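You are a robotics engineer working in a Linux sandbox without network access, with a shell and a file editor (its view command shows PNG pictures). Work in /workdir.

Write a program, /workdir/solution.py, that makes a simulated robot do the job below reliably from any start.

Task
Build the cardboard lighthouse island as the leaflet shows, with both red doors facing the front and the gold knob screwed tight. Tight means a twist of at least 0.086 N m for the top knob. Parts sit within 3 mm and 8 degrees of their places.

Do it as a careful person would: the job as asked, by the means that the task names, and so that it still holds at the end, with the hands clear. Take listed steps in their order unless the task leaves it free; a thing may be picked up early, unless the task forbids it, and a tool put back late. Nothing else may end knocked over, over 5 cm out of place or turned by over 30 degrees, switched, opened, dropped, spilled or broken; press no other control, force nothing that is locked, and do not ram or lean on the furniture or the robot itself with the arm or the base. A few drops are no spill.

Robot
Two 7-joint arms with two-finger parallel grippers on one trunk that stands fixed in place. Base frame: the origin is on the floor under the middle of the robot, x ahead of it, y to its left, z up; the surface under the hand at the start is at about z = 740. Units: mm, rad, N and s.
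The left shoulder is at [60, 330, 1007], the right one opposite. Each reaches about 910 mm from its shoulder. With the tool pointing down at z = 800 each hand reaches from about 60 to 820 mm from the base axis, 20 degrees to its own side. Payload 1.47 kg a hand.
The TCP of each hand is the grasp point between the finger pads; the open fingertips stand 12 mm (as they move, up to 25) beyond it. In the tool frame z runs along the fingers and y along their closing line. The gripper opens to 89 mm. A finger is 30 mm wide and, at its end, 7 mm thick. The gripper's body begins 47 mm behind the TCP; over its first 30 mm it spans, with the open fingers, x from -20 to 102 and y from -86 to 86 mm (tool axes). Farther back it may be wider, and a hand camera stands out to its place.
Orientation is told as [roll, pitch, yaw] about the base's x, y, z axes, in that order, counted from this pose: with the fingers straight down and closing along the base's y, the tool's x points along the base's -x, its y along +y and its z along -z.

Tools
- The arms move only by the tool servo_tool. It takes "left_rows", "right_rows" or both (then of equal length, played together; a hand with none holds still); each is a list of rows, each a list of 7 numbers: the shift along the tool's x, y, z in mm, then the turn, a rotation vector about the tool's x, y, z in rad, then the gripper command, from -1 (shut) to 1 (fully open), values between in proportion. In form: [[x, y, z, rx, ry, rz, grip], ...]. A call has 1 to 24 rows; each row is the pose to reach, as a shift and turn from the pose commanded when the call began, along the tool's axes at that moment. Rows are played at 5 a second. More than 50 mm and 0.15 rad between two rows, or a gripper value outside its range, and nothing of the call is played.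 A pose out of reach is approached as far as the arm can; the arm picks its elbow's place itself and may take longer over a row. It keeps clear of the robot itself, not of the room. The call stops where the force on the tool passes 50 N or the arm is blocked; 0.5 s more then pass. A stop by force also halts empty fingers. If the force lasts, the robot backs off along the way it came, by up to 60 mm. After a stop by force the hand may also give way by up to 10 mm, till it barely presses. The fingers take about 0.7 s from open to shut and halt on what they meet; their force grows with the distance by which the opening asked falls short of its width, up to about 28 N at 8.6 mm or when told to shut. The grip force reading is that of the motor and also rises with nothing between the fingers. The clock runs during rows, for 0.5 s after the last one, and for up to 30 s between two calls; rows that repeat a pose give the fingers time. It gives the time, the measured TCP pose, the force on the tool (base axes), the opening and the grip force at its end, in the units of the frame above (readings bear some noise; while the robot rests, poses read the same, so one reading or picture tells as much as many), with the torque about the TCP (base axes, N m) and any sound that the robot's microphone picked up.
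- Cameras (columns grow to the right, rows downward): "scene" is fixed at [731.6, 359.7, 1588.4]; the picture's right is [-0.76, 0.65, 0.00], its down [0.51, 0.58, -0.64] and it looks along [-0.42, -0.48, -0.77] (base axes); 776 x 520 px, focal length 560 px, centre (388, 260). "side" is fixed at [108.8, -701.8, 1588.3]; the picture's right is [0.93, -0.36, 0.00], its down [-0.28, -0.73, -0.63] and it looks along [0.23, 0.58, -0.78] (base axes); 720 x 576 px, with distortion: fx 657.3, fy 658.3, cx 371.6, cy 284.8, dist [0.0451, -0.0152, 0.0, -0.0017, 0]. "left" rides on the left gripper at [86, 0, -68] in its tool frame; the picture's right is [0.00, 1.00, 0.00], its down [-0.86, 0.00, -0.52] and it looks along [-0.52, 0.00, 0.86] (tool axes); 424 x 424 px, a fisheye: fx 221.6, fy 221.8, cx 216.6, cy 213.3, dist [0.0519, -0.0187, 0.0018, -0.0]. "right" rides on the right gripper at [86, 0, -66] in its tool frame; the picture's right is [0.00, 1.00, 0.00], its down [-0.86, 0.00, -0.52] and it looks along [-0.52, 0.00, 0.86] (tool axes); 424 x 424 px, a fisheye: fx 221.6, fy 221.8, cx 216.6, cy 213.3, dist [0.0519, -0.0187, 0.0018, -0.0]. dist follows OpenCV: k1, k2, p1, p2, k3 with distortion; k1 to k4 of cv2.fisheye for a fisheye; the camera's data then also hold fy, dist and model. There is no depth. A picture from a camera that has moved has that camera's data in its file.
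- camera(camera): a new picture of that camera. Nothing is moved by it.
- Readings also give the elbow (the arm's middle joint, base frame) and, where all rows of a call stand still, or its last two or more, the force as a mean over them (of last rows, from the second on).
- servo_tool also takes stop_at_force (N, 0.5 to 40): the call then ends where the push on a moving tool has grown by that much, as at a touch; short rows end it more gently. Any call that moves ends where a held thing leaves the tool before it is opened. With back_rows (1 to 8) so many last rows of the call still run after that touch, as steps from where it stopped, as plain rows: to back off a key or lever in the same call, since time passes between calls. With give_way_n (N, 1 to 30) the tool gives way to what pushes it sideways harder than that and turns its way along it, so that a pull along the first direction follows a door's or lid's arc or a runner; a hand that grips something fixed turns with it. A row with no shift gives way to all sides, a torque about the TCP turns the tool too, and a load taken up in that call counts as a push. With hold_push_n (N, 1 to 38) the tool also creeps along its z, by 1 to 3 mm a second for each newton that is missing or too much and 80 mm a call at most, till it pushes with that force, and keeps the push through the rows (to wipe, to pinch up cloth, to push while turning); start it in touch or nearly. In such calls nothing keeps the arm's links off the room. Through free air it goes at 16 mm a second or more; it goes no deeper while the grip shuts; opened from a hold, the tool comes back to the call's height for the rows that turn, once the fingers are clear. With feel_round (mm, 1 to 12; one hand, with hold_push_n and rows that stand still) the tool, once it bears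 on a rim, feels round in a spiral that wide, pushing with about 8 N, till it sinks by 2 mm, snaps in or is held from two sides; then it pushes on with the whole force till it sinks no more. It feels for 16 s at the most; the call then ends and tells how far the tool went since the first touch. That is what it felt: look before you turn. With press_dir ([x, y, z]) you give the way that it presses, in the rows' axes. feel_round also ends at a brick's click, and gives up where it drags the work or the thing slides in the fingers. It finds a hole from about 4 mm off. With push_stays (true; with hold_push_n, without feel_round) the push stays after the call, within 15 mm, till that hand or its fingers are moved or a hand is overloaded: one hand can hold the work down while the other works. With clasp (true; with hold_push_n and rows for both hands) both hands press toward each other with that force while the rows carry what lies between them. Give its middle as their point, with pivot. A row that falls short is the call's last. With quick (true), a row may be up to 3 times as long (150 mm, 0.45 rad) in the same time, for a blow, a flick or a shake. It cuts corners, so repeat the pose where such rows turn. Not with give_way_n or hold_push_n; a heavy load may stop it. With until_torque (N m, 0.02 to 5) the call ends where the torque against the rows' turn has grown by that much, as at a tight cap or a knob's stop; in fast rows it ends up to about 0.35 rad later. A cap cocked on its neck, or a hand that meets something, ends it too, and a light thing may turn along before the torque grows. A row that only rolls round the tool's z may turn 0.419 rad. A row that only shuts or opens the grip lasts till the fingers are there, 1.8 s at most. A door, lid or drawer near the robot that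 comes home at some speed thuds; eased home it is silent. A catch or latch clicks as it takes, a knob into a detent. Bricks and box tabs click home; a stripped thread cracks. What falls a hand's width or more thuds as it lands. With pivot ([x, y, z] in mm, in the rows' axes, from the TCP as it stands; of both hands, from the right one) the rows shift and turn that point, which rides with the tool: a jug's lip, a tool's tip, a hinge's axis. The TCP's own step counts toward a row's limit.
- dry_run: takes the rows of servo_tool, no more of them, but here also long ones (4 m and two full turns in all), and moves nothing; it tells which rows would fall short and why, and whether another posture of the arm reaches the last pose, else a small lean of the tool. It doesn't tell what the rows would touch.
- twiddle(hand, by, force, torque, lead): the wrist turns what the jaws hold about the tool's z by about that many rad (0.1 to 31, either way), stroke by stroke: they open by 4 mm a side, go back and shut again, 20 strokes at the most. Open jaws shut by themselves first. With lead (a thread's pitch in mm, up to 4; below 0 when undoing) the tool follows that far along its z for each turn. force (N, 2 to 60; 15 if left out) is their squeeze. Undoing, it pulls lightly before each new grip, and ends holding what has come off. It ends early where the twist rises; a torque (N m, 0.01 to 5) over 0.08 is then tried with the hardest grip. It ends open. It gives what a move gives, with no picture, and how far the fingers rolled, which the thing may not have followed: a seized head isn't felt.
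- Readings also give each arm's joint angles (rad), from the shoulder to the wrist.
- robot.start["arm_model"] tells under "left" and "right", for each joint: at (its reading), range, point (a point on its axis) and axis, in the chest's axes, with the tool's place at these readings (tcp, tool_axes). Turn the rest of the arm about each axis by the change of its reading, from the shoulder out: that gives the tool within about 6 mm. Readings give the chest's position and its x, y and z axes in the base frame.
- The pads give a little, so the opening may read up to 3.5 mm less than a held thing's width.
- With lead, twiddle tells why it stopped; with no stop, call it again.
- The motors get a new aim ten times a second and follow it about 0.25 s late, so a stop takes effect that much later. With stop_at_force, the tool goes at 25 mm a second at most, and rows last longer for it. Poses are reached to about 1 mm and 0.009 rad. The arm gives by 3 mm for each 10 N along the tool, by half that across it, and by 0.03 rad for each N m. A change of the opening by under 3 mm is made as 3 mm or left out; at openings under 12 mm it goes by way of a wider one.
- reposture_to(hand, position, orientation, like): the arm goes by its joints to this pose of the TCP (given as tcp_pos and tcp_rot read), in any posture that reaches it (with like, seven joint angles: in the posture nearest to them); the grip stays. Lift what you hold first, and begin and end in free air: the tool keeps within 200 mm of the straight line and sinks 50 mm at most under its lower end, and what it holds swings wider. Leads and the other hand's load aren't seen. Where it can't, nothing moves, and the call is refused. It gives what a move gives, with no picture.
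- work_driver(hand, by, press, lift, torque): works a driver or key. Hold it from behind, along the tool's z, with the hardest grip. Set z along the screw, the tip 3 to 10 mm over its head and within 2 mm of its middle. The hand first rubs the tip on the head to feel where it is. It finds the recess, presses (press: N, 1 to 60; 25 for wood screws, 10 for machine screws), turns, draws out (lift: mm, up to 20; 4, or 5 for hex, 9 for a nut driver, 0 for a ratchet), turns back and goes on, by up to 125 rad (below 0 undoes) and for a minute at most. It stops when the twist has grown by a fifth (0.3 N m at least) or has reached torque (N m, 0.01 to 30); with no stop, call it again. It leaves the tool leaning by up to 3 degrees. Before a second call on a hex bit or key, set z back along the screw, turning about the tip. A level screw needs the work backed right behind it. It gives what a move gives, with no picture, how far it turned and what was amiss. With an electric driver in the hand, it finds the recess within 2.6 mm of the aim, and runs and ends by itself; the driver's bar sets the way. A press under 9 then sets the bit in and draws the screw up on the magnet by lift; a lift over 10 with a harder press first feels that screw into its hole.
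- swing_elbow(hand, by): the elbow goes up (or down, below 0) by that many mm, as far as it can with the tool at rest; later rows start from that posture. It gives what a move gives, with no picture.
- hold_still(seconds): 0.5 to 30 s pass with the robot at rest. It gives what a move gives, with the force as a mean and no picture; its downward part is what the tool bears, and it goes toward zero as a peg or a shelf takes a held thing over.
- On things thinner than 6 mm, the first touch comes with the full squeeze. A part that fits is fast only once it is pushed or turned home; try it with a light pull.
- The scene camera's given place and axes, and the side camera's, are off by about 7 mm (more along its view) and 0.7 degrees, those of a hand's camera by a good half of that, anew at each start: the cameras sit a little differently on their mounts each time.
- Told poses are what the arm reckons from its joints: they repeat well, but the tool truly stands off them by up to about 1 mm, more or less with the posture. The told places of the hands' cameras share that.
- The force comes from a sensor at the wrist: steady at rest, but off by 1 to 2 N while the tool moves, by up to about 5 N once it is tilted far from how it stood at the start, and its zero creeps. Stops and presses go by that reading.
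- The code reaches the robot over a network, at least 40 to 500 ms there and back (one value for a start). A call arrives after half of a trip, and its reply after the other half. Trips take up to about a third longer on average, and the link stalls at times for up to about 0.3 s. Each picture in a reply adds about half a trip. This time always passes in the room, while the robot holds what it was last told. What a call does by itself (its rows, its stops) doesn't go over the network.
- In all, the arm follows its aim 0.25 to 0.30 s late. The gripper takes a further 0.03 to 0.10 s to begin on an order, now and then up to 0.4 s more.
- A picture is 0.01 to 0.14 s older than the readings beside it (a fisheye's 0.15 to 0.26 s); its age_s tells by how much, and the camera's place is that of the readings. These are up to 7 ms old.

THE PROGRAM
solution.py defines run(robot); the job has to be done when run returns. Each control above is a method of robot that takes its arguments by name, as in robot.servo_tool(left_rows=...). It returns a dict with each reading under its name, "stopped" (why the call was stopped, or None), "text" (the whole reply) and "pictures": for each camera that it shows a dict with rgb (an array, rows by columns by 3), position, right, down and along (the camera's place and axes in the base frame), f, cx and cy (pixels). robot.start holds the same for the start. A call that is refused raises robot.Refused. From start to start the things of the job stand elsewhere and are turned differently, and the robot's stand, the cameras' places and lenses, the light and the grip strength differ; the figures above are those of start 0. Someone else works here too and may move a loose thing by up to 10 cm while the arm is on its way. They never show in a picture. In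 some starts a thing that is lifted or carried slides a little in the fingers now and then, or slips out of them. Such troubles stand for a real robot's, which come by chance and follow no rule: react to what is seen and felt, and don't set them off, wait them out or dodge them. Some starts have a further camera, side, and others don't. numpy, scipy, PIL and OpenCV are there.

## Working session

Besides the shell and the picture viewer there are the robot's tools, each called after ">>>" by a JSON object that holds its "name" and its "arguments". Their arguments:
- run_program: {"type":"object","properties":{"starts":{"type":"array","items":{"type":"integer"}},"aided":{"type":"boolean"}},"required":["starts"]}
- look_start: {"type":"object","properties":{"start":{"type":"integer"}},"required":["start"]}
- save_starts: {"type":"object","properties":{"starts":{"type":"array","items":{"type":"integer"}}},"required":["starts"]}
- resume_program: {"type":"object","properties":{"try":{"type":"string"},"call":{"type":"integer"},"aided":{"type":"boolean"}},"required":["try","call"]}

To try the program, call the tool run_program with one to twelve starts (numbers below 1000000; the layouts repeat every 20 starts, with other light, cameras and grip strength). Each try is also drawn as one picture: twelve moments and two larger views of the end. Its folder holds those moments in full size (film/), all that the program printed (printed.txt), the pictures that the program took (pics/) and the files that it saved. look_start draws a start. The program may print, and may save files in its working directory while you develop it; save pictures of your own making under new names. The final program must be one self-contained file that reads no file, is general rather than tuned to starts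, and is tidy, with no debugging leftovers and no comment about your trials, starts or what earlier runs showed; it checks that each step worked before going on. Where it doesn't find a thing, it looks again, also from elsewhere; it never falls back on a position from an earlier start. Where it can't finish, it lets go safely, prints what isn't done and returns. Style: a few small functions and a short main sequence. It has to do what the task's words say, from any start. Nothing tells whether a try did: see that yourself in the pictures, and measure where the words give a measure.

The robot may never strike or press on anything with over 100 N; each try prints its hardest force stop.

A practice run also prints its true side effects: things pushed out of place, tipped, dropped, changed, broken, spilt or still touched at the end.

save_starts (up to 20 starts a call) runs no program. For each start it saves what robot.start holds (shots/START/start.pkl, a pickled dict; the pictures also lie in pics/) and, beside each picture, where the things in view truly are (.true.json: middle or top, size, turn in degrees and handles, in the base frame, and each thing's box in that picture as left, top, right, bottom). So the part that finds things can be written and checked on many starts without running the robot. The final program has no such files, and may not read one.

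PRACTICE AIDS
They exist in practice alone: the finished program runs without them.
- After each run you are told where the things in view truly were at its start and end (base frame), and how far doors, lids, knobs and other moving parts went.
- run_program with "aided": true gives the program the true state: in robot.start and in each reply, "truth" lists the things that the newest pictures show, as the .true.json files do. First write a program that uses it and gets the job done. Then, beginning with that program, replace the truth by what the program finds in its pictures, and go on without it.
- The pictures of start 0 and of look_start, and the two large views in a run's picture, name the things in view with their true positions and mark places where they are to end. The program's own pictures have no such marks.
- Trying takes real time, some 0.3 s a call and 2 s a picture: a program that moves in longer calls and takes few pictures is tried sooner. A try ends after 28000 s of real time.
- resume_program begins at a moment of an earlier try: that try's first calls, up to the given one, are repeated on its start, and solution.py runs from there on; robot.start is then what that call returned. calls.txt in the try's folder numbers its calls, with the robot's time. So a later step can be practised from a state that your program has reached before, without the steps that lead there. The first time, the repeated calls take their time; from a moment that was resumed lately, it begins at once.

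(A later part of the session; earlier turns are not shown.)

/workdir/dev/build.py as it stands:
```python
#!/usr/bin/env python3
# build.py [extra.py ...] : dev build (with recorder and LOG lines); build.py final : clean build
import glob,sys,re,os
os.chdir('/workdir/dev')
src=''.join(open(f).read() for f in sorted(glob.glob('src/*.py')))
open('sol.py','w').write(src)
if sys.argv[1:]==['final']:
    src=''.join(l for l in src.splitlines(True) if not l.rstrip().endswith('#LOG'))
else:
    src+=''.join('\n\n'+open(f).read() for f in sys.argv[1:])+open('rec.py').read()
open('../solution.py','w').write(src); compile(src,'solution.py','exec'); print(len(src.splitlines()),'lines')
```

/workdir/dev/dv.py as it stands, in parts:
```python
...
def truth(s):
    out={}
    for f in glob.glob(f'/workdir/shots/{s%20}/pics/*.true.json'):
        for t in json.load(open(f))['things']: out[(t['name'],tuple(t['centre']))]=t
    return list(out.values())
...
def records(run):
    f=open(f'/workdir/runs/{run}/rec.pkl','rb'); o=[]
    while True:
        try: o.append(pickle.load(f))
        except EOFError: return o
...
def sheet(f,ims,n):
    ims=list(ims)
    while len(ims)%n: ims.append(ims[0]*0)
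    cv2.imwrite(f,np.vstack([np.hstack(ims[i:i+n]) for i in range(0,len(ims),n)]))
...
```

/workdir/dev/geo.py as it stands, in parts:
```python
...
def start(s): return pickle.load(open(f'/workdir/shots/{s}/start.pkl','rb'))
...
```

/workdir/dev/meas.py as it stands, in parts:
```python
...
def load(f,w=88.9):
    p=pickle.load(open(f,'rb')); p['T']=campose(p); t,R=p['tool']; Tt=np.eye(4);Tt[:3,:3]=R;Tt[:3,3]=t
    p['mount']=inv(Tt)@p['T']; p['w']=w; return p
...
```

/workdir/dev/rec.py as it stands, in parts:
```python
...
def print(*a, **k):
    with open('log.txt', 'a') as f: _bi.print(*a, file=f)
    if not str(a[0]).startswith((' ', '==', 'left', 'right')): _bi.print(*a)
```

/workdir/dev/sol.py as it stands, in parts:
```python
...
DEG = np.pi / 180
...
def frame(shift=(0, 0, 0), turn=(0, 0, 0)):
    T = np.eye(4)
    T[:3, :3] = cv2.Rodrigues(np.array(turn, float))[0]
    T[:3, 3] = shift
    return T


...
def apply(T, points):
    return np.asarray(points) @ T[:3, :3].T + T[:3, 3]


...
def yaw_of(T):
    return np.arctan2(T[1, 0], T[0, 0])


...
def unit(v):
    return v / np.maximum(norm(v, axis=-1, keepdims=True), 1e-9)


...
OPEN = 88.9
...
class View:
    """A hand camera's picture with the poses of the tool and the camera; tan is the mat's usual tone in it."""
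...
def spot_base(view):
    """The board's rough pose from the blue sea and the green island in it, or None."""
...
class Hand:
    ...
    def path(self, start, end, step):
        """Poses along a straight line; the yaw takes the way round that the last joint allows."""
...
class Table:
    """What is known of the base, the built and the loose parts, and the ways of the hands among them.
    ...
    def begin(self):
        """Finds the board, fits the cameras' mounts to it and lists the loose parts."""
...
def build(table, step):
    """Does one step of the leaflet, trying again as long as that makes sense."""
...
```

```bash
cd /workdir/dev; python3 build.py; cat > replay.py <<'E'
from dv import *
import resource
class Done(Exception): pass
class Fake:
    class Refused(Exception): pass
    def __init__(s,run):
        s.R=records(run); s.start=s.R[0][2]; s.i=0; s.n=0
    def __getattr__(s,k):
        def call(**kw):
            s.i+=1
            if s.i>=len(s.R): raise Done(k)
            kk,_,rep=s.R[s.i]; assert kk==k,(kk,k,s.i)
            if isinstance(rep,str): raise s.Refused(rep)
            s.n+=1; return rep
        return call
if __name__=='__main__':
    r=Fake(sys.argv[1]); t=Table(r); t0=time.time()
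    try: t.begin(); print('begin done',time.time()-t0,resource.getrusage(0).ru_maxrss/1e3); build(t,t.steps[0])
    except Done as e: print('end of record',e,time.time()-t0,resource.getrusage(0).ru_maxrss/1e3)
E
python3 replay.py 027_start78; free -m; dmesg 2>/dev/null | tail -5; cat /sys/fs/cgroup/memory.events 2>/dev/null; cat /sys/fs/cgroup/memory.max 2>/dev/null
```

```text
1695 lines
   calibration [0.88 0.92 0.83 0.88 0.84 0.84 0.84 0.82] [-0.   -0.07  0.21  0.87 -0.05  1.01 -0.41] [ 564.41 -105.2   749.15] [ 83.53  -0.07 -61.92]
   calibration [0.83 0.88 0.92 0.86 0.88 0.86 0.68 0.79] [-0.    0.23  0.43 -0.27 -0.23  0.4  -0.25] [ 564.18 -105.28  748.7 ] [ 84.38  -1.16 -68.04]
      new cottage roof 0.55 [ 574.83 -414.25  755.99] 0
      new tower foot 0.74 [504.49  89.78 758.94] 0
      new large red drum 0.80 [ 375.   -268.36  756.94] 0
      new fir tree 0.58 [ 673.92 -300.3   786.42] 1
      new large white drum 0.73 [610.45 210.62 756.95] 0
      new cottage 0.64 [ 488.03 -318.34  760.95] 0
      new boat 0.73 [669.34  89.53 756.95] 0
      new middle white drum 0.71 [ 589.04 -295.4   756.96] 0
      new gallery disc 0.72 [397.51 181.95 754.92] 0
      new middle red drum 0.75 [419.5   84.89 756.93] 0
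      new small white drum 0.71 [504.54 184.66 756.93] 0
      new lantern drum 0.75 [ 450.78 -462.83  759.53] 1
      new tower roof 0.49 [605.47  68.52 755.93] 0
      new buoy 0.61 [419.48 -14.94 759.93] 0
      new fir tree 0.58 [ 749.43 -468.68  772.81] 1
      new small red drum 0.76 [ 677.55 -477.1   753.21] 21
      new sail 0.52 [ 674.2  -423.76  799.31] 2
      new chimney pot 0.66 [ 444.4  -187.24  756.93] 0
      new chimney pot 0.53 [669.3  147.61 756.93] 0
      new gold knob 0.62 [442.74 -82.03 761.52] 0
begin done 26.677277326583862 412.196
== tower foot 60 100
end of record servo_tool 26.75830316543579 412.196
               total        used        free      shared  buff/cache   available
Mem:            3984         324        3413          13         474        3659
Swap:              0           0           0
```

```bash
cd /workdir; grep -n -A14 "== tower roof" runs/027_start66/log.txt | head -60; grep -c . runs/027_start66/log.txt; grep "plan" runs/027_start66/log.txt
```

```text
177:== tower roof 327 778
178-      again tower roof 0.58>0.64 [-0.8  -0.25 -0.  ]
179-      again boat 0.65>0.80 [-0.85  0.1   0.01]
180-   plan set_down left cost 1.4 match 0.64 lean 0 wound 185 [ 0.  0. 27.] [639.6 135.2 755.9] tilt 0
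181-      grip 42 40.0 10.6 [0.1, 0.8, -0.1]
182-Trouble with the tower roof: the tower roof had to be moved to a freer spot.
183-      board 0.80 n 1071 [1.02 0.37 0.26] [-0.6   3.47 -0.83]
184-      seated 0.00 [-0.98 -0.19 -1.84] [-0.1  -2.09  0.09]
185-      again tower roof 0.50>0.72 [-0.02 -0.87  0.  ]
186-   plan set_down left cost 1.4 match 0.72 lean 0 wound 206 [ 0.  0. 27.] [490.3 244.2 755.7] tilt 0
187-      grip 42 40.0 9.0 [0.0, 0.6, -0.1]
188-Trouble with the tower roof: the tower roof had to be moved to a freer spot.
189-      board 0.82 n 978 [-0.54  0.56 -0.09] [-1.54  1.76  0.85]
190-      seated 0.00 [ 0.18 -0.65 -4.1 ] [-0.56 -1.48 -0.64]
191-      again tower roof 0.50>0.65 [-0.18  0.95  0.  ]
233
   plan None left cost 3.0 match 0.67 lean 15 wound 175 [-3. -0. 28.] [495.6 116.6 758.9] tilt 0
   plan None left cost 2.9 match 0.74 lean 15 wound 187 [-11.   0.  26.] [649.6 213.9 756.9] tilt 0
   plan None left cost 2.9 match 0.80 lean 15 wound 253 [-11.   0.  26.] [647.8 184.1 756.9] tilt 0
   plan None right cost 2.5 match 0.69 lean 15 wound 177 [-11.   0.  27.] [ 459.9 -212.9  756.9] tilt 0
   plan None right cost 2.2 match 0.68 lean 15 wound 182 [-11.   0.  28.] [ 642.4 -279.5  756.9] tilt 0
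   plan None left cost 1.8 match 0.77 lean 15 wound 177 [11.  0. 28.] [458.4 167.2 756.8] tilt 0
   plan None left cost 1.5 match 0.57 lean 15 wound 173 [-11.   0.  28.] [573.4 232.3 756.9] tilt 0
   plan None left cost 1.5 match 0.65 lean 15 wound 184 [11.  0. 28.] [600.4 143.4 756.9] tilt 0
   plan None right cost 1.1 match 0.76 lean 15 wound 184 [-11.   0.  28.] [ 445.2 -391.3  756.8] tilt 0
   plan None left cost 1.4 match 0.67 lean 15 wound 175 [-11.   0.  26.] [479.6 268.  754.8] tilt 0
   plan None right cost 0.5 match 0.78 lean 15 wound 180 [-3.  0. 30.] [ 541.4 -406.4  758.8] tilt 0
   plan None left cost 1.1 match 0.73 lean 15 wound 199 [-3.  0. 33.] [ 586.2 -154.8  778.9] tilt 0
   plan set_down left cost 1.4 match 0.64 lean 0 wound 185 [ 0.  0. 27.] [639.6 135.2 755.9] tilt 0
   plan set_down left cost 1.4 match 0.72 lean 0 wound 206 [ 0.  0. 27.] [490.3 244.2 755.7] tilt 0
   plan set_down left cost 1.4 match 0.65 lean 0 wound 146 [ 0.  0. 27.] [488.9 245.8 755.7] tilt 0
   plan set_down left cost 1.4 match 0.74 lean 0 wound 236 [ 0.  0. 27.] [490.8 243.3 755.6] tilt 0
   plan set_down left cost 1.4 match 0.72 lean 0 wound 117 [ 0.  0. 27.] [491.  246.9 755.6] tilt 0
   plan set_down left cost 1.4 match 0.72 lean 0 wound 265 [ 0.  0. 27.] [490.5 243.4 755.4] tilt 0
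   plan set_down left cost 1.4 match 0.70 lean 0 wound 326 [ 0.  0. 27.] [490.3 247.  755.6] tilt 0
   plan set_down left cost 1.4 match 0.73 lean 0 wound 85 [ 0.  0. 27.] [516.5 244.2 755.6] tilt 0
   plan set_down left cost 1.4 match 0.68 lean 0 wound 56 [ 0.  0. 27.] [490.3 246.8 755.4] tilt 0
```

```bash
cd /workdir/dev; cat > t9.py <<'E'
from dv import *
import os
for s in range(20):
    st=pickle.load(open(f'/workdir/shots/{s}/start.pkl','rb'))
    class R: start=st
    t=Table(R)
    b=[spot_base(View(st['pictures'][h.name],h.pose,h.mount,OPEN)) for h in t.hands]
    b=[x for x in b if x is not None]
    T=truth(s); P=np.array([x['centre'] for x in T])
    print(s,[ (np.round(x[:2,3]),round(yaw_of(x)/DEG)) for x in b], 'parts x',P[:,0].min(),P[:,0].max(),'y',P[:,1].min(),P[:,1].max(), st['chest position'])
m=st['arm_model']['left']
for k in ('at','point','axis','range'): print(k,np.array(m[k]))
print(m['tcp'])
E
python3 t9.py; ls ../runs | tr '\n' ' '
```

```text
0 [(array([ 411., -101.]), 0), (array([ 417., -105.]), 0)] parts x 237.0 609.0 y -434.0 223.0 [0.1, 0.0, 1007.0]
1 [(array([ 622., -105.]), 0), (array([ 618., -102.]), 0)] parts x 445.0 799.0 y -473.0 227.0 [-0.1, 0.1, 1007.0]
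2 [(array([514., -10.]), 0), (array([514.,  -2.]), 1)] parts x 314.0 645.0 y -330.0 332.0 [0.1, 0.0, 1007.0]
3 [(array([462., -52.]), 0), (array([466., -57.]), 0)] parts x 283.0 661.0 y -418.0 278.0 [0.0, -0.1, 1007.0]
4 [(array([527., -14.]), 0), (array([509.,  -8.]), 0)] parts x 325.0 717.0 y -375.0 324.0 [0.0, 0.0, 1007.1]
5 [(array([ 412., -112.]), 0), (array([ 417., -110.]), 0)] parts x 215.0 465.0 y -522.0 211.0 [-0.2, 0.0, 1006.9]
6 [(array([614., -48.]), 0), (array([610., -60.]), 0)] parts x 443.0 812.0 y -413.0 285.0 [0.0, 0.1, 1006.9]
7 [(array([514., -60.]), 0), (array([515., -57.]), 0)] parts x 345.0 696.0 y -377.0 287.0 [0.1, -0.1, 1007.1]
8 [(array([462.,  -0.]), 0), (array([458.,  -6.]), 0)] parts x 278.0 600.0 y -374.0 338.0 [-0.0, 0.0, 1007.0]
9 [(array([ 470., -163.]), 0), (array([ 470., -156.]), 1)] parts x 280.0 575.0 y -513.0 181.0 [0.2, 0.0, 1007.1]
10 [(array([ 410., -107.]), 0), (array([ 414., -105.]), 0)] parts x 232.0 587.0 y -459.0 215.0 [0.0, 0.1, 1006.9]
11 [(array([461.,  49.]), 0), (array([460.,  42.]), -1)] parts x 279.0 593.0 y -371.0 367.0 [-0.1, -0.1, 1006.9]
12 [(array([ 508., -151.]), 0), (array([ 513., -159.]), 0)] parts x 324.0 632.0 y -522.0 187.0 [-0.0, -0.1, 1007.1]
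13 [(array([ 464., -112.]), 0), (array([ 464., -105.]), 0)] parts x 278.0 604.0 y -474.0 239.0 [0.0, -0.1, 1007.0]
14 [(array([564., -58.]), 0)] parts x 374.0 675.0 y -420.0 272.0 [-0.0, 0.1, 1006.9]
15 [(array([569.,  -6.]), 0), (array([566.,  -2.]), 0)] parts x 381.0 693.0 y -371.0 323.0 [-0.0, -0.1, 1007.1]
16 [(array([564., -57.]), 0), (array([570., -54.]), 0)] parts x 382.0 748.0 y -428.0 287.0 [-0.2, 0.0, 1007.0]
17 [(array([516., -11.]), 1), (array([515.,  -9.]), 0)] parts x 327.0 689.0 y -371.0 333.0 [0.2, -0.0, 1007.0]
18 [(array([ 568., -116.]), 0), (array([ 566., -105.]), 0)] parts x 376.0 751.0 y -477.0 211.0 [0.1, 0.0, 1007.0]
19 [(array([509., -10.]), 0)] parts x 347.0 681.0 y -373.0 334.0 [-0.1, 0.0, 1007.1]
at [ 1.76 -0.59 -1.51  1.84 -0.61  1.38 -2.75]
point [[ 60.  330.    0. ]
 [ 60.  330.    0. ]
 [ 90.5 491.3 242.7]
 [141.5 479.  244.4]
 [480.8 388.3 243.4]
 [480.8 388.3 243.4]
 [551.3 359.6 146.5]]
axis [[ 0.    0.   -1.  ]
 [ 0.98 -0.19  0.  ]
 [-0.1  -0.55 -0.83]
 [ 0.21  0.8  -0.56]
 [-0.91  0.37  0.19]
 [ 0.38  0.93 -0.  ]
 [-0.    0.    1.  ]]
range [[-3.05  3.05]
 [-2.02  2.06]
 [-3.05  3.05]
 [-0.05  3.16]
 [-3.05  3.05]
 [-1.66  3.11]
 [-3.05  3.05]]
[551.4, 359.5, -3.3]
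002_start3 003_start0 004_start0 005_start0 006_start0 007_start0 010_start0 010_start10 010_start12 011_start1 011_start11 011_start3 011_start4 012_start11 012_start14 012_start19 013_start0 014_start0 015_start0 016_start0 017_start0 018_start0 019_start0 019_start10 019_start11 019_start12 019_start3 019_start5 020_start3 021_start3 022_start3 023_start3 024_start21 024_start24 024_start25 024_start30 024_start31 024_start32 025_start41 025_start44 025_start45 025_start50 025_start51 025_start53 025_start55 025_start56 026_start0 027_start61 027_start62 027_start63 027_start64 027_start66 027_start67 027_start68 027_start69 027_start71 027_start74 027_start77 027_start78 
```

```bash
cd /workdir; grep -n -A60 "== chimney pot" runs/027_start61/log.txt | head -90;  grep -n -A12 "== tower roof" runs/027_start61/log.txt
```

```text
384:== chimney pot 739 1713
385-      again chimney pot 0.67>0.79 [ 0.35  0.08 -0.  ]
386-   plan None right cost 1.1 match 0.79 lean 0 wound 158 [ 0.  0. 27.] [ 450.1 -213.   756.9] tilt 0
387-      grip 15 14.8 15.7 [0.0, 0.1, -0.5]
388-      held 0.58/0.58 [-0.7  0.8 -0.7  0.  -0.1 -0. ] 14.8
389-      board 0.69 n 1339 [-0.38  0.63 -0.07] [-1.09  0.04  3.23]
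390-      push left 0.0 lowest 0.1 meets 11.6 [-0.05  0.66] [0.0, 0.1, 0.0]
391-      board 0.66 n 1480 [0.26 0.08 0.16] [-1.15  1.03 -1.33]
392-      seated 0.67 [ 0.41  0.37 -0.69] [-0.   -0.22  0.13]
393:== chimney pot 756 1751
394-   plan None right cost 5.2 match 0.59 lean 45 wound 186 [-15.   0.  30.] [757.9 153.6 757. ] tilt 0
395-Trouble with the chimney pot: the fingers met something beside the chimney pot.
396-Trouble with the chimney pot: the right hand didn't arrive (out of reach).
397-      board 0.64 n 1458 [ 1.17  0.08 -0.08] [  1.37  -0.02 -12.84]
398-      seated 0.00 [0.35 0.63 5.97] [ 0.15 -0.07 -0.1 ]
399-   plan None right cost 6.6 match 0.59 lean 45 wound 186 [-15.   0.  31.] [757.9 153.6 757. ] tilt 0
400-Trouble with the chimney pot: the fingers met something beside the chimney pot.
401-      board 0.70 n 1471 [ 0.38 -0.43  0.06] [-2.58  3.84 -0.73]
402-      seated 0.00 [-0.04  0.12  2.15] [-0.11  0.05  0.15]
403-      again chimney pot 0.59>0.77 [ 0.25 -0.55 -0.  ]
404-   plan None left cost 6.1 match 0.77 lean 30 wound 283 [13.  0. 34.] [758.1 153.  757. ] tilt 0
405-      grip 15 14.8 16.8 [-0.2, 1.9, -0.9]
406-Trouble with the chimney pot: the chimney pot cannot be set as it is held.
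407-      board 0.77 n 1612 [0.49 0.36 0.01] [-1.61  2.09  0.07]
408-      seated 0.00 [-0.27 -0.08  1.82] [ 0.02 -0.42 -0.03]
409-      again chimney pot 0.50>0.65 [ 1.94  0.09 -0.  ]
410-   plan None right cost 1.1 match 0.65 lean 0 wound 185 [ 0.  0. 27.] [491.9 195.5 756.7] tilt 0
411-      grip 15 14.4 16.0 [0.1, 0.0, -0.3]
412-      held 0.57/0.57 [-0.1  1.  -0.1 -0.  -0.  -0. ] 14.4
413-      board 0.64 n 1410 [ 0.39 -0.17 -0.45] [-2.52  4.07 -2.97]
414-      push left 0.1 lowest -0.3 meets 11.6 [ 0.17 -0.15] [0.3, 0.0, 0.0]
415-      board 0.67 n 1432 [-0.32  0.28 -0.09] [-2.33  5.02  1.56]
416-      seated 0.69 [-0.21 -0.14  0.22] [-0.01  0.51 -0.14]
417-The lighthouse island is built.
169:== tower roof 323 700
170-      again tower roof 0.66>0.68 [-0.65 -0.29 -0.  ]
171-      again boat 0.70>0.83 [-0.74 -1.43  0.  ]
172-   plan set_down left cost 1.4 match 0.68 lean 0 wound 175 [ 0.  0. 27.] [643.8  85.  756. ] tilt 0
173-      grip 42 41.2 12.9 [-0.4, 0.8, 0.1]
174-Trouble with the tower roof: the tower roof had to be moved to a freer spot.
175-      board 0.76 n 1019 [-0.29  0.58  0.88] [-1.04  3.5   0.41]
176-      seated 0.00 [-0.06 -0.29 -0.59] [-0.35 -0.91  0.15]
177-      again tower roof 0.50>0.68 [ 0.87 -0.72  0.  ]
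178-   plan None right cost 1.7 match 0.68 lean 0 wound 187 [ 9.  0. 27.] [490.2 195.  755.7] tilt 0
179-      grip 42 41.2 12.6 [0.2, -0.3, -0.1]
180-      held 0.61/0.61 [-0.3  0.5 -0.3 -0.2 -0.5 -0. ] 41.2
181-      board 0.78 n 1186 [ 0.02 -0.45 -0.18] [-0.98  4.62  0.85]
```

```bash
cd /workdir/dev; cat show.py t2.py; python3 show.py 027_start61 756 800 | cut -c1-260
```

```text
import sys; sys.path.insert(0,'/workdir/dev')
from dv import *
R=[r for r in records(sys.argv[1]) if not isinstance(r[2],str)]; off=int(sys.argv[4]) if len(sys.argv)>4 else 0
for i in range(int(sys.argv[2]),min(int(sys.argv[3])+1,len(R)+off)):
    k,kw,rep=R[i-off]
    if k=='camera': print(i,'camera',kw['camera']); continue
    h=kw.get('hand') or ('left' if 'left_rows' in kw else 'right')
    o={a:(np.round(b,2).tolist() if not isinstance(b,str) else b) for a,b in kw.items() if 'rows' not in a and a!='hand'}
    rows=kw.get(h+'_rows')
    print(i,k[:5],h,(len(rows),np.round(rows[-1],2).tolist()) if rows else '',o or '','\n    t',rep['time_s'],rep[h+'_tcp_pos'],rep[h+'_tcp_rot'],'F',rep[h+'_ft_force'],'T',rep[h+'_torque'],'w',rep[h+'_grip_width'],rep[h+'_gripper_force'])
    for l in rep['text'].splitlines():
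        if not l.startswith(('left_','right_','time_s','chest')) and l.strip(): print('    >',l[:330])
from dv import *
run=sys.argv[1]
R=[r for r in records(run) if not isinstance(r[2],str)]
if len(sys.argv)>4:
    for j in R[0][2]['arm_model']['left']['joints'] if 'joints' in R[0][2]['arm_model']['left'] else [R[0][2]['arm_model']['left']]: print(j)
for i,(k,kw,rep) in enumerate(R):
    if k in('servo_tool','reposture_to') and int(sys.argv[2])<=i<=int(sys.argv[3]):
        h=kw.get('hand') or ('left' if 'left_rows' in kw else 'right')
        p=np.array(rep[h+'_tcp_pos']); s=1 if h=='left' else -1
        print(i,k[:3],h[0],p.round(),np.round(rep[h+'_tcp_rot'],1),'bear',round(np.degrees(np.arctan2(p[1]-330*s,p[0]-60))*s),np.round(rep[h+'_joint angles'],2),np.round(rep[h+'_elbow']),'SHORT' if 'out of reach' in rep['text'] else '')
756 camera right
757 servo right (9, [2.02, 19.05, -176.33, 0.0, -0.0, 0.0, -0.44])  
    t 1755.9 [650.6, -129.1, 1074.3] [-0.003, 0.002, 1.815] F [0.0, 0.0, -0.3] T [-0.03, 0.0, -0.03] w 24.9 0.0
    > right joints allow a turn about the tool's z of: [1.571, -4.887]
758 repos right  {'position': [572.94, 25.44, 1073.97], 'orientation': [0.0, -0.0, -2.63], 'like': [0.76, 0.0, 0.0, 1.7, 0.0, 1.3, 0.1]} 
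    t 1758.4 [572.7, 26.4, 1073.8] [0.0, -0.002, -2.633] F [0.0, 0.1, -0.1] T [-0.04, 0.0, -0.03] w 24.9 0.1
759 servo right (12, [79.64, -6.61, 256.64, 0.0, 0.0, 0.0, -0.44])  
    t 1761.6 [639.3, 70.0, 816.7] [0.0, 0.0, -2.635] F [0.2, 0.1, -0.3] T [-0.02, 0.02, -0.02] w 24.9 0.1
    > right joints allow a turn about the tool's z of: [3.142, -3.316]
760 camera right
761 servo right (12, [-79.62, 7.79, -256.39, 0.0, -0.0, 0.0, -0.44])  
    t 1766.8 [572.7, 24.2, 1073.9] [0.0, 0.002, -2.635] F [0.3, 0.0, -0.2] T [-0.02, 0.05, -0.03] w 24.9 0.0
    > right joints allow a turn about the tool's z of: [3.142, -3.316]
762 repos right  {'position': [740.4, 142.77, 1077.25], 'orientation': [0.0, 0.79, -2.63], 'like': [0.76, 0.0, 0.0, 1.7, 0.0, 1.3, 0.1]} 
    t 1768.8 [740.5, 142.8, 1075.9] [0.003, 0.782, -2.634] F [-0.1, -0.1, -0.4] T [0.02, -0.08, -0.08] w 24.9 0.1
763 servo right (11, [-189.82, -1.75, 204.44, 0.0, 0.0, 0.0, -0.44])  
    t 1771.7 [748.3, 149.7, 798.3] [0.002, 0.787, -2.636] F [0.0, -0.3, -0.4] T [0.04, -0.07, -0.05] w 25.3 0.0
    > right joints allow a turn about the tool's z of: [3.491, -3.84]
764 servo right (4, [-13.96, 1.09, 12.82, 0.0, -0.0, -0.0, -0.44]) {'stop_at_force': 5} 
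    t 1773.4 [747.9, 155.2, 791.9] [-0.007, 0.805, -2.63] F [0.0, -0.1, -0.2] T [0.02, -0.06, -0.08] w 24.9 0.1
    > right joints allow a turn about the tool's z of: [3.491, -3.84]
    > the right forearm leant on something, up to 23 N
765 servo right (12, [198.13, -0.41, -204.31, -0.0, -0.0, -0.0, -0.44])  
    t 1776.5 [744.4, 145.2, 1064.3] [-0.003, 0.787, -2.635] F [0.1, 0.1, -0.4] T [0.01, -0.06, -0.09] w 24.9 0.1
    > right joints allow a turn about the tool's z of: [3.142, -3.491]
    > the right forearm leant on something, up to 20 N
766 servo right (4, [5.06, 0.46, -12.07, 0.0, -0.0, -0.0, -0.44])  
    t 1778.1 [739.9, 142.2, 1076.4] [-0.003, 0.787, -2.635] F [0.1, 0.0, -0.4] T [0.01, -0.07, -0.08] w 24.9 0.0
    > right joints allow a turn about the tool's z of: [3.142, -3.491]
767 repos right  {'position': [280.0, -430.0, 1090.0], 'orientation': [0.0, 0.0, 2.71], 'like': [-0.28, 0.0, 0.0, 1.7, 0.0, 1.3, 0.0]} 
    t 1780.9 [280.3, -429.8, 1090.1] [0.002, 0.003, 2.715] F [0.6, 0.2, -0.1] T [-0.03, 0.09, -0.04] w 24.9 0.1
768 servo right (4, [0.0, -0.0, 0.0, 0.0, -0.0, -0.0, -0.44])  
    t 1782.5 [280.4, -429.9, 1090.2] [0.003, 0.001, 2.717] F [0.4, -0.1, -0.1] T [0.0, 0.06, -0.03] w 24.9 0.1
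    > right joints allow a turn about the tool's z of: [4.887, -4.887]
769 repos right  {'position': [657.72, -155.69, 1073.97], 'orientation': [0.0, -0.0, 1.0], 'like': [0.43, 0.0, 0.0, 1.7, 0.0, 1.3, 2.43]} 
    t 1786.0 [658.3, -155.8, 1073.9] [-0.002, 0.003, 0.997] F [0.0, 0.1, -0.1] T [-0.02, -0.01, -0.04] w 25.3 0.0
770 servo right (9, [-7.53, -5.32, 177.82, -0.0, -0.0, -0.0, -0.44])  
    t 1788.6 [666.2, -152.1, 896.0] [0.002, 0.0, 0.998] F [0.1, 0.1, -0.2] T [-0.04, 0.03, -0.03] w 25.3 0.1
    > right joints allow a turn about the tool's z of: [0.873, -5.934]
771 camera right
772 servo right (9, [7.57, 6.89, -178.13, 0.0, -0.0, -0.0, -0.44])  
    t 1793.5 [656.5, -155.5, 1074.9] [0.002, -0.002, 0.998] F [0.0, 0.0, -0.4] T [-0.02, 0.01, -0.03] w 24.9 0.0
    > right joints allow a turn about the tool's z of: [0.698, -5.585]
773 repos right  {'position': [572.94, 25.44, 1073.97], 'orientation': [0.0, -0.0, -2.63], 'like': [0.76, 0.0, 0.0, 1.7, 0.0, 1.3, 0.1]} 
    t 1796.9 [572.9, 25.8, 1074.1] [0.0, 0.0, -2.634] F [0.4, 0.0, -0.1] T [-0.02, 0.07, -0.03] w 25.3 0.1
774 servo right (12, [79.08, -7.24, 257.01, 0.0, 0.0, 0.0, -0.44])  
    t 1800.2 [638.7, 70.5, 818.0] [0.0, 0.0, -2.635] F [0.1, 0.1, -0.2] T [-0.03, 0.02, -0.04] w 24.9 0.0
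    > right joints allow a turn about the tool's z of: [3.142, -3.316]
775 camera right
776 servo right (12, [-79.61, 7.9, -256.59, 0.0, -0.0, 0.0, -0.44])  
    t 1805.5 [572.7, 24.4, 1073.6] [0.0, 0.0, -2.635] F [0.3, 0.1, -0.3] T [-0.03, 0.05, -0.03] w 25.3 0.1
    > right joints allow a turn about the tool's z of: [3.142, -3.316]
777 repos right  {'position': [739.47, 142.25, 1077.25], 'orientation': [0.0, 0.79, -2.63], 'like': [0.76, 0.0, 0.0, 1.7, 0.0, 1.3, 0.1]} 
    t 1807.5 [739.3, 142.7, 1077.4] [0.005, 0.784, -2.628] F [0.2, 0.1, 0.1] T [-0.01, -0.03, -0.08] w 24.9 0.1
778 servo right (11, [-189.93, -1.43, 204.35, -0.0, 0.0, 0.0, -0.44])  
    t 1810.4 [747.8, 148.5, 798.0] [-0.002, 0.791, -2.642] F [0.3, -0.1, -0.3] T [0.02, -0.04, -0.06] w 25.3 0.0
    > right joints allow a turn about the tool's z of: [3.491, -3.84]
779 servo right (4, [-11.73, 0.5, 10.99, 0.0, -0.0, -0.01, -0.44]) {'stop_at_force': 5} 
    t 1812.0 [749.0, 149.9, 788.8] [0.002, 0.792, -2.63] F [0.2, -0.1, -0.4] T [0.03, -0.06, -0.06] w 24.9 0.1
    > right joints allow a turn about the tool's z of: [3.491, -3.84]
    > the right forearm leant on something, up to 12 N
780 servo right (12, [198.74, 1.39, -210.12, -0.0, -0.0, 0.0, -0.44])  
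    t 1815.1 [742.4, 142.8, 1071.7] [0.002, 0.783, -2.632] F [0.2, 0.1, -0.3] T [0.0, -0.06, -0.09] w 25.3 0.2
    > right joints allow a turn about the tool's z of: [3.142, -3.491]
    > the right forearm leant on something, up to 12 N
781 servo right (2, [3.82, -1.98, -4.88, 0.0, 0.01, -0.0, -0.44])  
    t 1816.2 [740.6, 144.0, 1077.6] [-0.002, 0.792, -2.634] F [0.4, -0.2, -0.4] T [0.03, -0.05, -0.05] w 24.9 0.1
    > right joints allow a turn about the tool's z of: [3.142, -3.491]
782 repos right  {'position': [280.0, -430.0, 1090.0], 'orientation': [0.0, 0.0, 2.71], 'like': [-0.28, 0.0, 0.0, 1.7, 0.0, 1.3, 0.0]} 
    t 1818.9 [279.5, -429.8, 1090.1] [-0.004, 0.0, 2.711] F [-0.2, 0.5, -0.3] T [-0.08, -0.02, -0.05] w 24.9 0.1
783 servo right (4, [0.0, 0.0, 0.0, 0.0, -0.0, -0.0, -0.44])  
    t 1820.5 [280.0, -429.5, 1090.3] [-0.002, -0.001, 2.713] F [0.1, 0.1, -0.2] T [-0.04, 0.01, -0.05] w 25.3 0.1
    > right joints allow a turn about the tool's z of: [4.887, -4.887]
784 repos right  {'position': [658.89, -155.6, 1073.97], 'orientation': [0.0, -0.0, 2.0], 'like': [0.43, 0.0, 0.0, 1.7, 0.0, 1.3, 1.42]} 
    t 1823.0 [659.2, -155.2, 1073.2] [-0.003, 0.0, 1.997] F [-0.1, -0.2, 0.0] T [0.01, -0.01, -0.04] w 24.9 0.0
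785 servo right (9, [1.72, -8.85, 175.65, -0.0, -0.0, -0.0, -0.44])  
    t 1825.6 [668.1, -153.5, 898.7] [0.005, -0.002, 2.005] F [0.0, -0.1, 0.2] T [0.0, 0.0, -0.04] w 24.9 0.1
    > right joints allow a turn about the tool's z of: [1.745, -4.887]
786 camera right
787 servo right (9, [-2.61, 15.71, -175.61, -0.0, -0.0, -0.0, -0.44])  
    t 1830.4 [653.3, -157.0, 1074.5] [0.003, -0.002, 2.005] F [0.2, -0.2, -0.1] T [0.02, 0.03, -0.04] w 24.9 0.0
    > right joints allow a turn about the tool's z of: [1.745, -4.712]
788 repos right  {'position': [280.0, -430.0, 1090.0], 'orientation': [0.0, 0.0, 2.71], 'like': [-0.28, 0.0, 0.0, 1.7, 0.0, 1.3, 0.0]} 
    t 1832.8 [279.6, -430.6, 1090.1] [-0.003, -0.002, 2.712] F [0.3, 0.0, 0.4] T [-0.01, 0.06, -0.03] w 24.9 0.0
789 servo left (4, [-0.0, 0.0, 0.0, 0.0, -0.0, -0.0, -0.44])  
    t 1834.6 [280.0, 430.1, 1089.7] [0.002, 0.0, -2.716] F [-0.2, 1.6, -0.4] T [-0.27, -0.03, 0.03] w 25.3 0.0
    > left joints allow a turn about the tool's z of: [4.887, -4.887]
790 repos left  {'position': [660.92, 178.1, 1073.97], 'orientation': [0.0, -0.0, -1.59], 'like': [0.4, 0.0, 0.0, 1.7, 0.0, 1.3, 1.8]} 
    t 1837.6 [661.3, 177.9, 1074.0] [0.0, -0.002, -1.589] F [-0.4, 2.1, -0.7] T [-0.35, -0.04, 0.03] w 25.3 0.1
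791 servo left (11, [-18.59, 82.47, 257.28, -0.0, 0.0, -0.0, -0.44])  
    t 1840.5 [742.7, 158.4, 815.9] [0.0, -0.002, -1.59] F [-0.7, 1.5, -1.1] T [-0.27, -0.08, 0.03] w 25.3 0.1
    > left joints allow a turn about the tool's z of: [5.061, -1.396]
792 camera left
793 servo left (7, [0.79, 15.74, 16.96, -0.0, -0.52, -0.0, -0.44])  
    t 1845.0 [758.6, 158.5, 799.6] [0.002, -0.518, -1.585] F [-0.2, 1.6, -0.7] T [-0.31, -0.03, 0.01] w 25.3 0.1
    > left joints allow a turn about the tool's z of: [4.887, -1.745]
794 servo left (3, [8.06, -0.17, 13.43, 0.0, -0.01, 0.0, -0.44]) {'stop_at_force': 5} 
    t 1846.5 [758.4, 159.4, 783.8] [-0.003, -0.525, -1.583] F [-0.4, 1.7, -0.7] T [-0.32, -0.05, 0.03] w 25.3 0.1
    > left joints allow a turn about the tool's z of: [4.887, -1.745]
795 servo left (2, [0.0, 0.0, 0.0, 0.0, -0.0, 0.0, -0.76])  
    t 1848.4 [758.4, 159.5, 783.9] [-0.003, -0.525, -1.583] F [-0.2, 1.9, -0.9] T [-0.35, -0.03, 0.02] w 14.8 16.8
    > left joints allow a turn about the tool's z of: [4.887, -1.745]
796 servo left (5, [-12.03, -0.08, -20.77, 0.0, -0.0, -0.0, -0.76])  
    t 1850.1 [758.6, 159.4, 807.9] [-0.003, -0.525, -1.583] F [-0.4, 1.4, -0.7] T [-0.29, -0.04, 0.02] w 14.8 16.1
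    > left joints allow a turn about the tool's z of: [4.887, -1.745]
797 servo left (21, [88.23, -482.72, -374.68, 0.29, 0.47, 1.1, -0.76])  
    t 1855.0 [280.1, 430.5, 1087.2] [-0.002, 0.0, -2.718] F [-0.5, 1.2, -0.9] T [-0.21, -0.07, 0.02] w 14.4 15.7
    > left joints allow a turn about the tool's z of: [4.887, -4.887]
798 servo left (15, [99.16, 304.79, 262.7, 0.18, -0.5, 0.67, -0.76])  
    t 1858.8 [496.3, 193.9, 826.1] [-0.004, -0.52, 2.887] F [-0.3, 1.7, -0.8] T [-0.24, 0.07, 0.13] w 14.4 15.7
    > left joints allow a turn about the tool's z of: [3.84, -3.142]
799 servo left (22, [20.83, 0.29, 37.36, 0.0, -0.0, 0.0, -0.76]) {'stop_at_force': 3} 
    t 1864.2 [496.2, 193.8, 783.7] [-0.004, -0.52, 2.887] F [-0.3, 1.6, -0.7] T [-0.25, 0.05, 0.13] w 14.4 15.4
    > left joints allow a turn about the tool's z of: [3.665, -3.142]
    > stopped in row 22 (left hand): the force on the tool changed by as much as was asked; the commanded pose now lies on the row's line, as far along as the tool got
800 servo left (2, [0.0, 0.0, 0.0, 0.0, -0.0, 0.0, -0.44])  
    t 1865.6 [496.2, 193.9, 783.7] [-0.004, -0.52, 2.887] F [-0.2, 1.9, -0.9] T [-0.26, 0.07, 0.14] w 25.3 0.1
    > left joints allow a turn about the tool's z of: [3.665, -3.142]
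```

View /workdir/runs/027_start61/film.png

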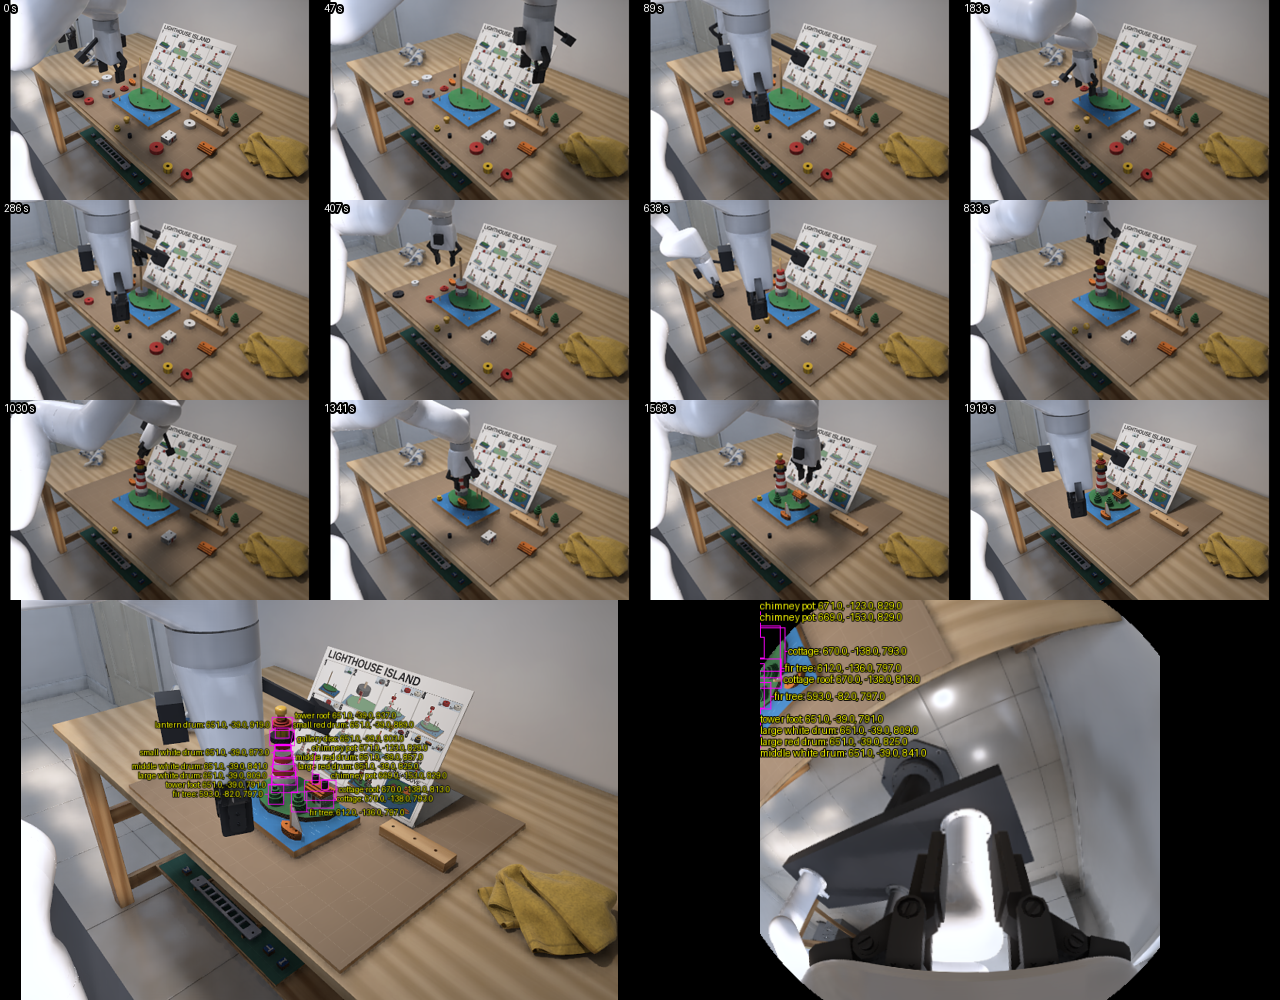

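```bash
cd /workdir/dev; cat > t10.py <<'E'
from dv import *
import os,collections,re
kinds=collections.Counter()
for run in sorted(os.listdir('/workdir/runs')):
    if int(run[:3])<19 or not os.path.exists(f'/workdir/runs/{run}/rec.pkl'): continue
    R=[r for r in records(run) if not isinstance(r[2],str)]
    for i,(k,kw,rep) in enumerate(R):
        if k in('camera','start'): continue
        for l in rep['text'].splitlines():
            if l.startswith(('left_','right_','time_s','chest')) or 'joints allow' in l or not l.strip(): continue
            kinds[re.sub(r'[-\d.]+','#',l)[:150]]+=1
            if 'leant' in l:
                h='left' if 'left' in l else 'right'
                print(run,i,k,l,rep[h+'_tcp_pos'],rep[h+'_tcp_rot'],rep[h+'_joint angles'],rep[h+'_elbow'])
for k,n in kinds.most_common(): print(n,k)
E
python3 t10.py
```

```text
027_start61 764 servo_tool the right forearm leant on something, up to 23 N [747.9, 155.2, 791.9] [-0.007, 0.805, -2.63] [0.654, 1.229, -0.086, 0.995, -0.161, 0.122, 0.298] [296.0, -155.0, 1056.0]
027_start61 765 servo_tool the right forearm leant on something, up to 20 N [744.4, 145.2, 1064.3] [-0.003, 0.787, -2.635] [0.62, 0.853, 0.0, 0.869, -0.129, 0.641, 0.185] [268.1, -182.0, 1160.0]
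027_start61 779 servo_tool the right forearm leant on something, up to 12 N [749.0, 149.9, 788.8] [0.002, 0.792, -2.63] [0.653, 1.225, -0.091, 1.002, -0.159, 0.131, 0.295] [295.8, -155.9, 1056.8]
027_start61 780 servo_tool the right forearm leant on something, up to 12 N [742.4, 142.8, 1071.7] [0.002, 0.783, -2.632] [0.621, 0.838, -0.003, 0.871, -0.127, 0.656, 0.182] [266.0, -182.9, 1163.9]
228 stopped in row # (left hand): the force on the tool changed by as much as was asked; the commanded pose now lies on the row's line, as far along as th
188 stopped in row # (right hand): the force on the tool changed by as much as was asked; the commanded pose now lies on the row's line, as far along as t
187 stops so far: #, the hardest at # N
62 heard: thud
56 fingers rolled: #
56 strokes: #
20 left hand out of reach, approached as far as the arm can: row # (row #: joint # at its end (# is at the shoulder); short by # mm and # rad)
14 stopped: the twist at the wrist rose to the torque asked for
13 right hand out of reach, approached as far as the arm can: row # (row #: joint # at its end (# is at the shoulder); short by # mm and # rad)
11 every row is in reach
4 stopped in row # (right hand): the held thing left the tool; the commanded pose is now the measured one
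4 the right forearm leant on something, up to # N
2 stopped in row # (left hand): the held thing left the tool; the commanded pose is now the measured one
1 left hand out of reach, approached as far as the arm can: row # (row #: the arm is stretched; short by # mm and # rad)
1 stopped (right hand): the force on the tool passed its limit at # N (the readings are from after the stop); the commanded pose is now the measured one
1 right hand would fall short: row #, #, # (row #: joint # at its end (# is at the shoulder); short by # mm and # rad; another posture of the arm reache
1 right hand would fall short: row # (row #: joint # at its end (# is at the shoulder); short by # mm and # rad; another posture of the arm reaches the 
1 right hand would fall short: row #, #, #, # (row #: joint # at its end (# is at the shoulder); short by # mm and # rad; another posture of the arm rea
```

```bash
cd /workdir; ls runs/027_start61/film; python3 -c "
import cv2,glob,numpy as np
f=sorted(glob.glob('runs/027_start61/film/*'))
print([ (x,cv2.imread(x).shape) for x in f if x.endswith('png')][:30])
"
```

```text
00_0s.png
01_47s.png
02_89s.png
03_183s.png
04_286s.png
05_407s.png
06_638s.png
07_833s.png
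08_1030s.png
09_1341s.png
10_1568s.png
11_1919s.png
[('runs/027_start61/film/00_0s.png', (400, 640, 3)), ('runs/027_start61/film/01_47s.png', (400, 640, 3)), ('runs/027_start61/film/02_89s.png', (400, 640, 3)), ('runs/027_start61/film/03_183s.png', (400, 640, 3)), ('runs/027_start61/film/04_286s.png', (400, 640, 3)), ('runs/027_start61/film/05_407s.png', (400, 640, 3)), ('runs/027_start61/film/06_638s.png', (400, 640, 3)), ('runs/027_start61/film/07_833s.png', (400, 640, 3)), ('runs/027_start61/film/08_1030s.png', (400, 640, 3)), ('runs/027_start61/film/09_1341s.png', (400, 640, 3)), ('runs/027_start61/film/10_1568s.png', (400, 640, 3)), ('runs/027_start61/film/11_1919s.png', (400, 640, 3))]
```

```bash
cd /workdir/dev; cat > t11.py <<'E'
from dv import *
R=[r for r in records('027_start61') if not isinstance(r[2],str)]
st=R[0][2]; m=st['arm_model']['right']
def fk(j):
    T=frame(st['chest position']); P=[];A=[]
    for at,p,a,q in zip(m['at'],m['point'],m['axis'],j):
        P.append(apply(T,p)); A.append(T[:3,:3]@np.array(a))
        T=T@frame(p,np.multiply(a,q-at))@frame(np.negative(p))
    return np.array(P),np.array(A),apply(T,m['tcp'])
for i in (763,764,779):
    P,A,t=fk(R[i][2]['right_joint angles']); print(P.round(),A.round(2),t)
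    ax=np.array([unit(P[5]-P[3]),A[5],np.cross(unit(P[5]-P[3]),A[5])])
    print('tower top from wrist (forearm,axis6,normal)',ax@(np.array([651,-39,960])-P[5]), ax@(np.array([651,-39,905])-P[5]))
ims=[cv2.resize(cv2.imread(f'/workdir/runs/027_start61/film/{f}'),None,fx=1.5,fy=1.5) for f in ('03_183s.png','08_1030s.png','09_1341s.png','10_1568s.png')]
sheet('/workdir/v/a.png',ims,2)
E
python3 t11.py
```

```text
[[  60. -330. 1007.]
 [  60. -330. 1007.]
 [ 276. -164. 1114.]
 [ 294. -156. 1065.]
 [ 562.   21.  922.]
 [ 562.   21.  922.]
 [ 656.   98.  905.]] [[ 0.    0.    1.  ]
 [-0.61  0.79  0.  ]
 [ 0.74  0.57  0.37]
 [-0.58  0.81 -0.09]
 [ 0.68  0.42 -0.6 ]
 [-0.64  0.74 -0.21]
 [ 0.62  0.34 -0.7 ]] [749.22 149.48 799.34]
tower top from wrist (forearm,axis6,normal) [  22.38 -109.32   25.91] [ 44.87 -97.7  -22.69]
[[  60. -330. 1007.]
 [  60. -330. 1007.]
 [ 279. -162. 1105.]
 [ 296. -155. 1056.]
 [ 562.   22.  910.]
 [ 562.   22.  910.]
 [ 655.  101.  895.]] [[ 0.    0.    1.  ]
 [-0.61  0.79  0.  ]
 [ 0.75  0.57  0.34]
 [-0.58  0.81 -0.08]
 [ 0.67  0.43 -0.6 ]
 [-0.65  0.73 -0.21]
 [ 0.63  0.36 -0.69]] [749.04 154.52 791.5 ]
tower top from wrist (forearm,axis6,normal) [  16.1  -113.12   35.65] [  38.93 -101.74  -12.85]
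[[  60. -330. 1007.]
 [  60. -330. 1007.]
 [ 279. -163. 1106.]
 [ 296. -156. 1057.]
 [ 562.   20.  911.]
 [ 562.   20.  911.]
 [ 657.   98.  894.]] [[ 0.    0.    1.  ]
 [-0.61  0.79  0.  ]
 [ 0.75  0.57  0.34]
 [-0.58  0.81 -0.09]
 [ 0.67  0.42 -0.61]
 [-0.65  0.73 -0.21]
 [ 0.62  0.35 -0.7 ]] [749.83 149.92 789.23]
tower top from wrist (forearm,axis6,normal) [  17.08 -110.87   36.09] [ 40.04 -99.34 -12.32]
```

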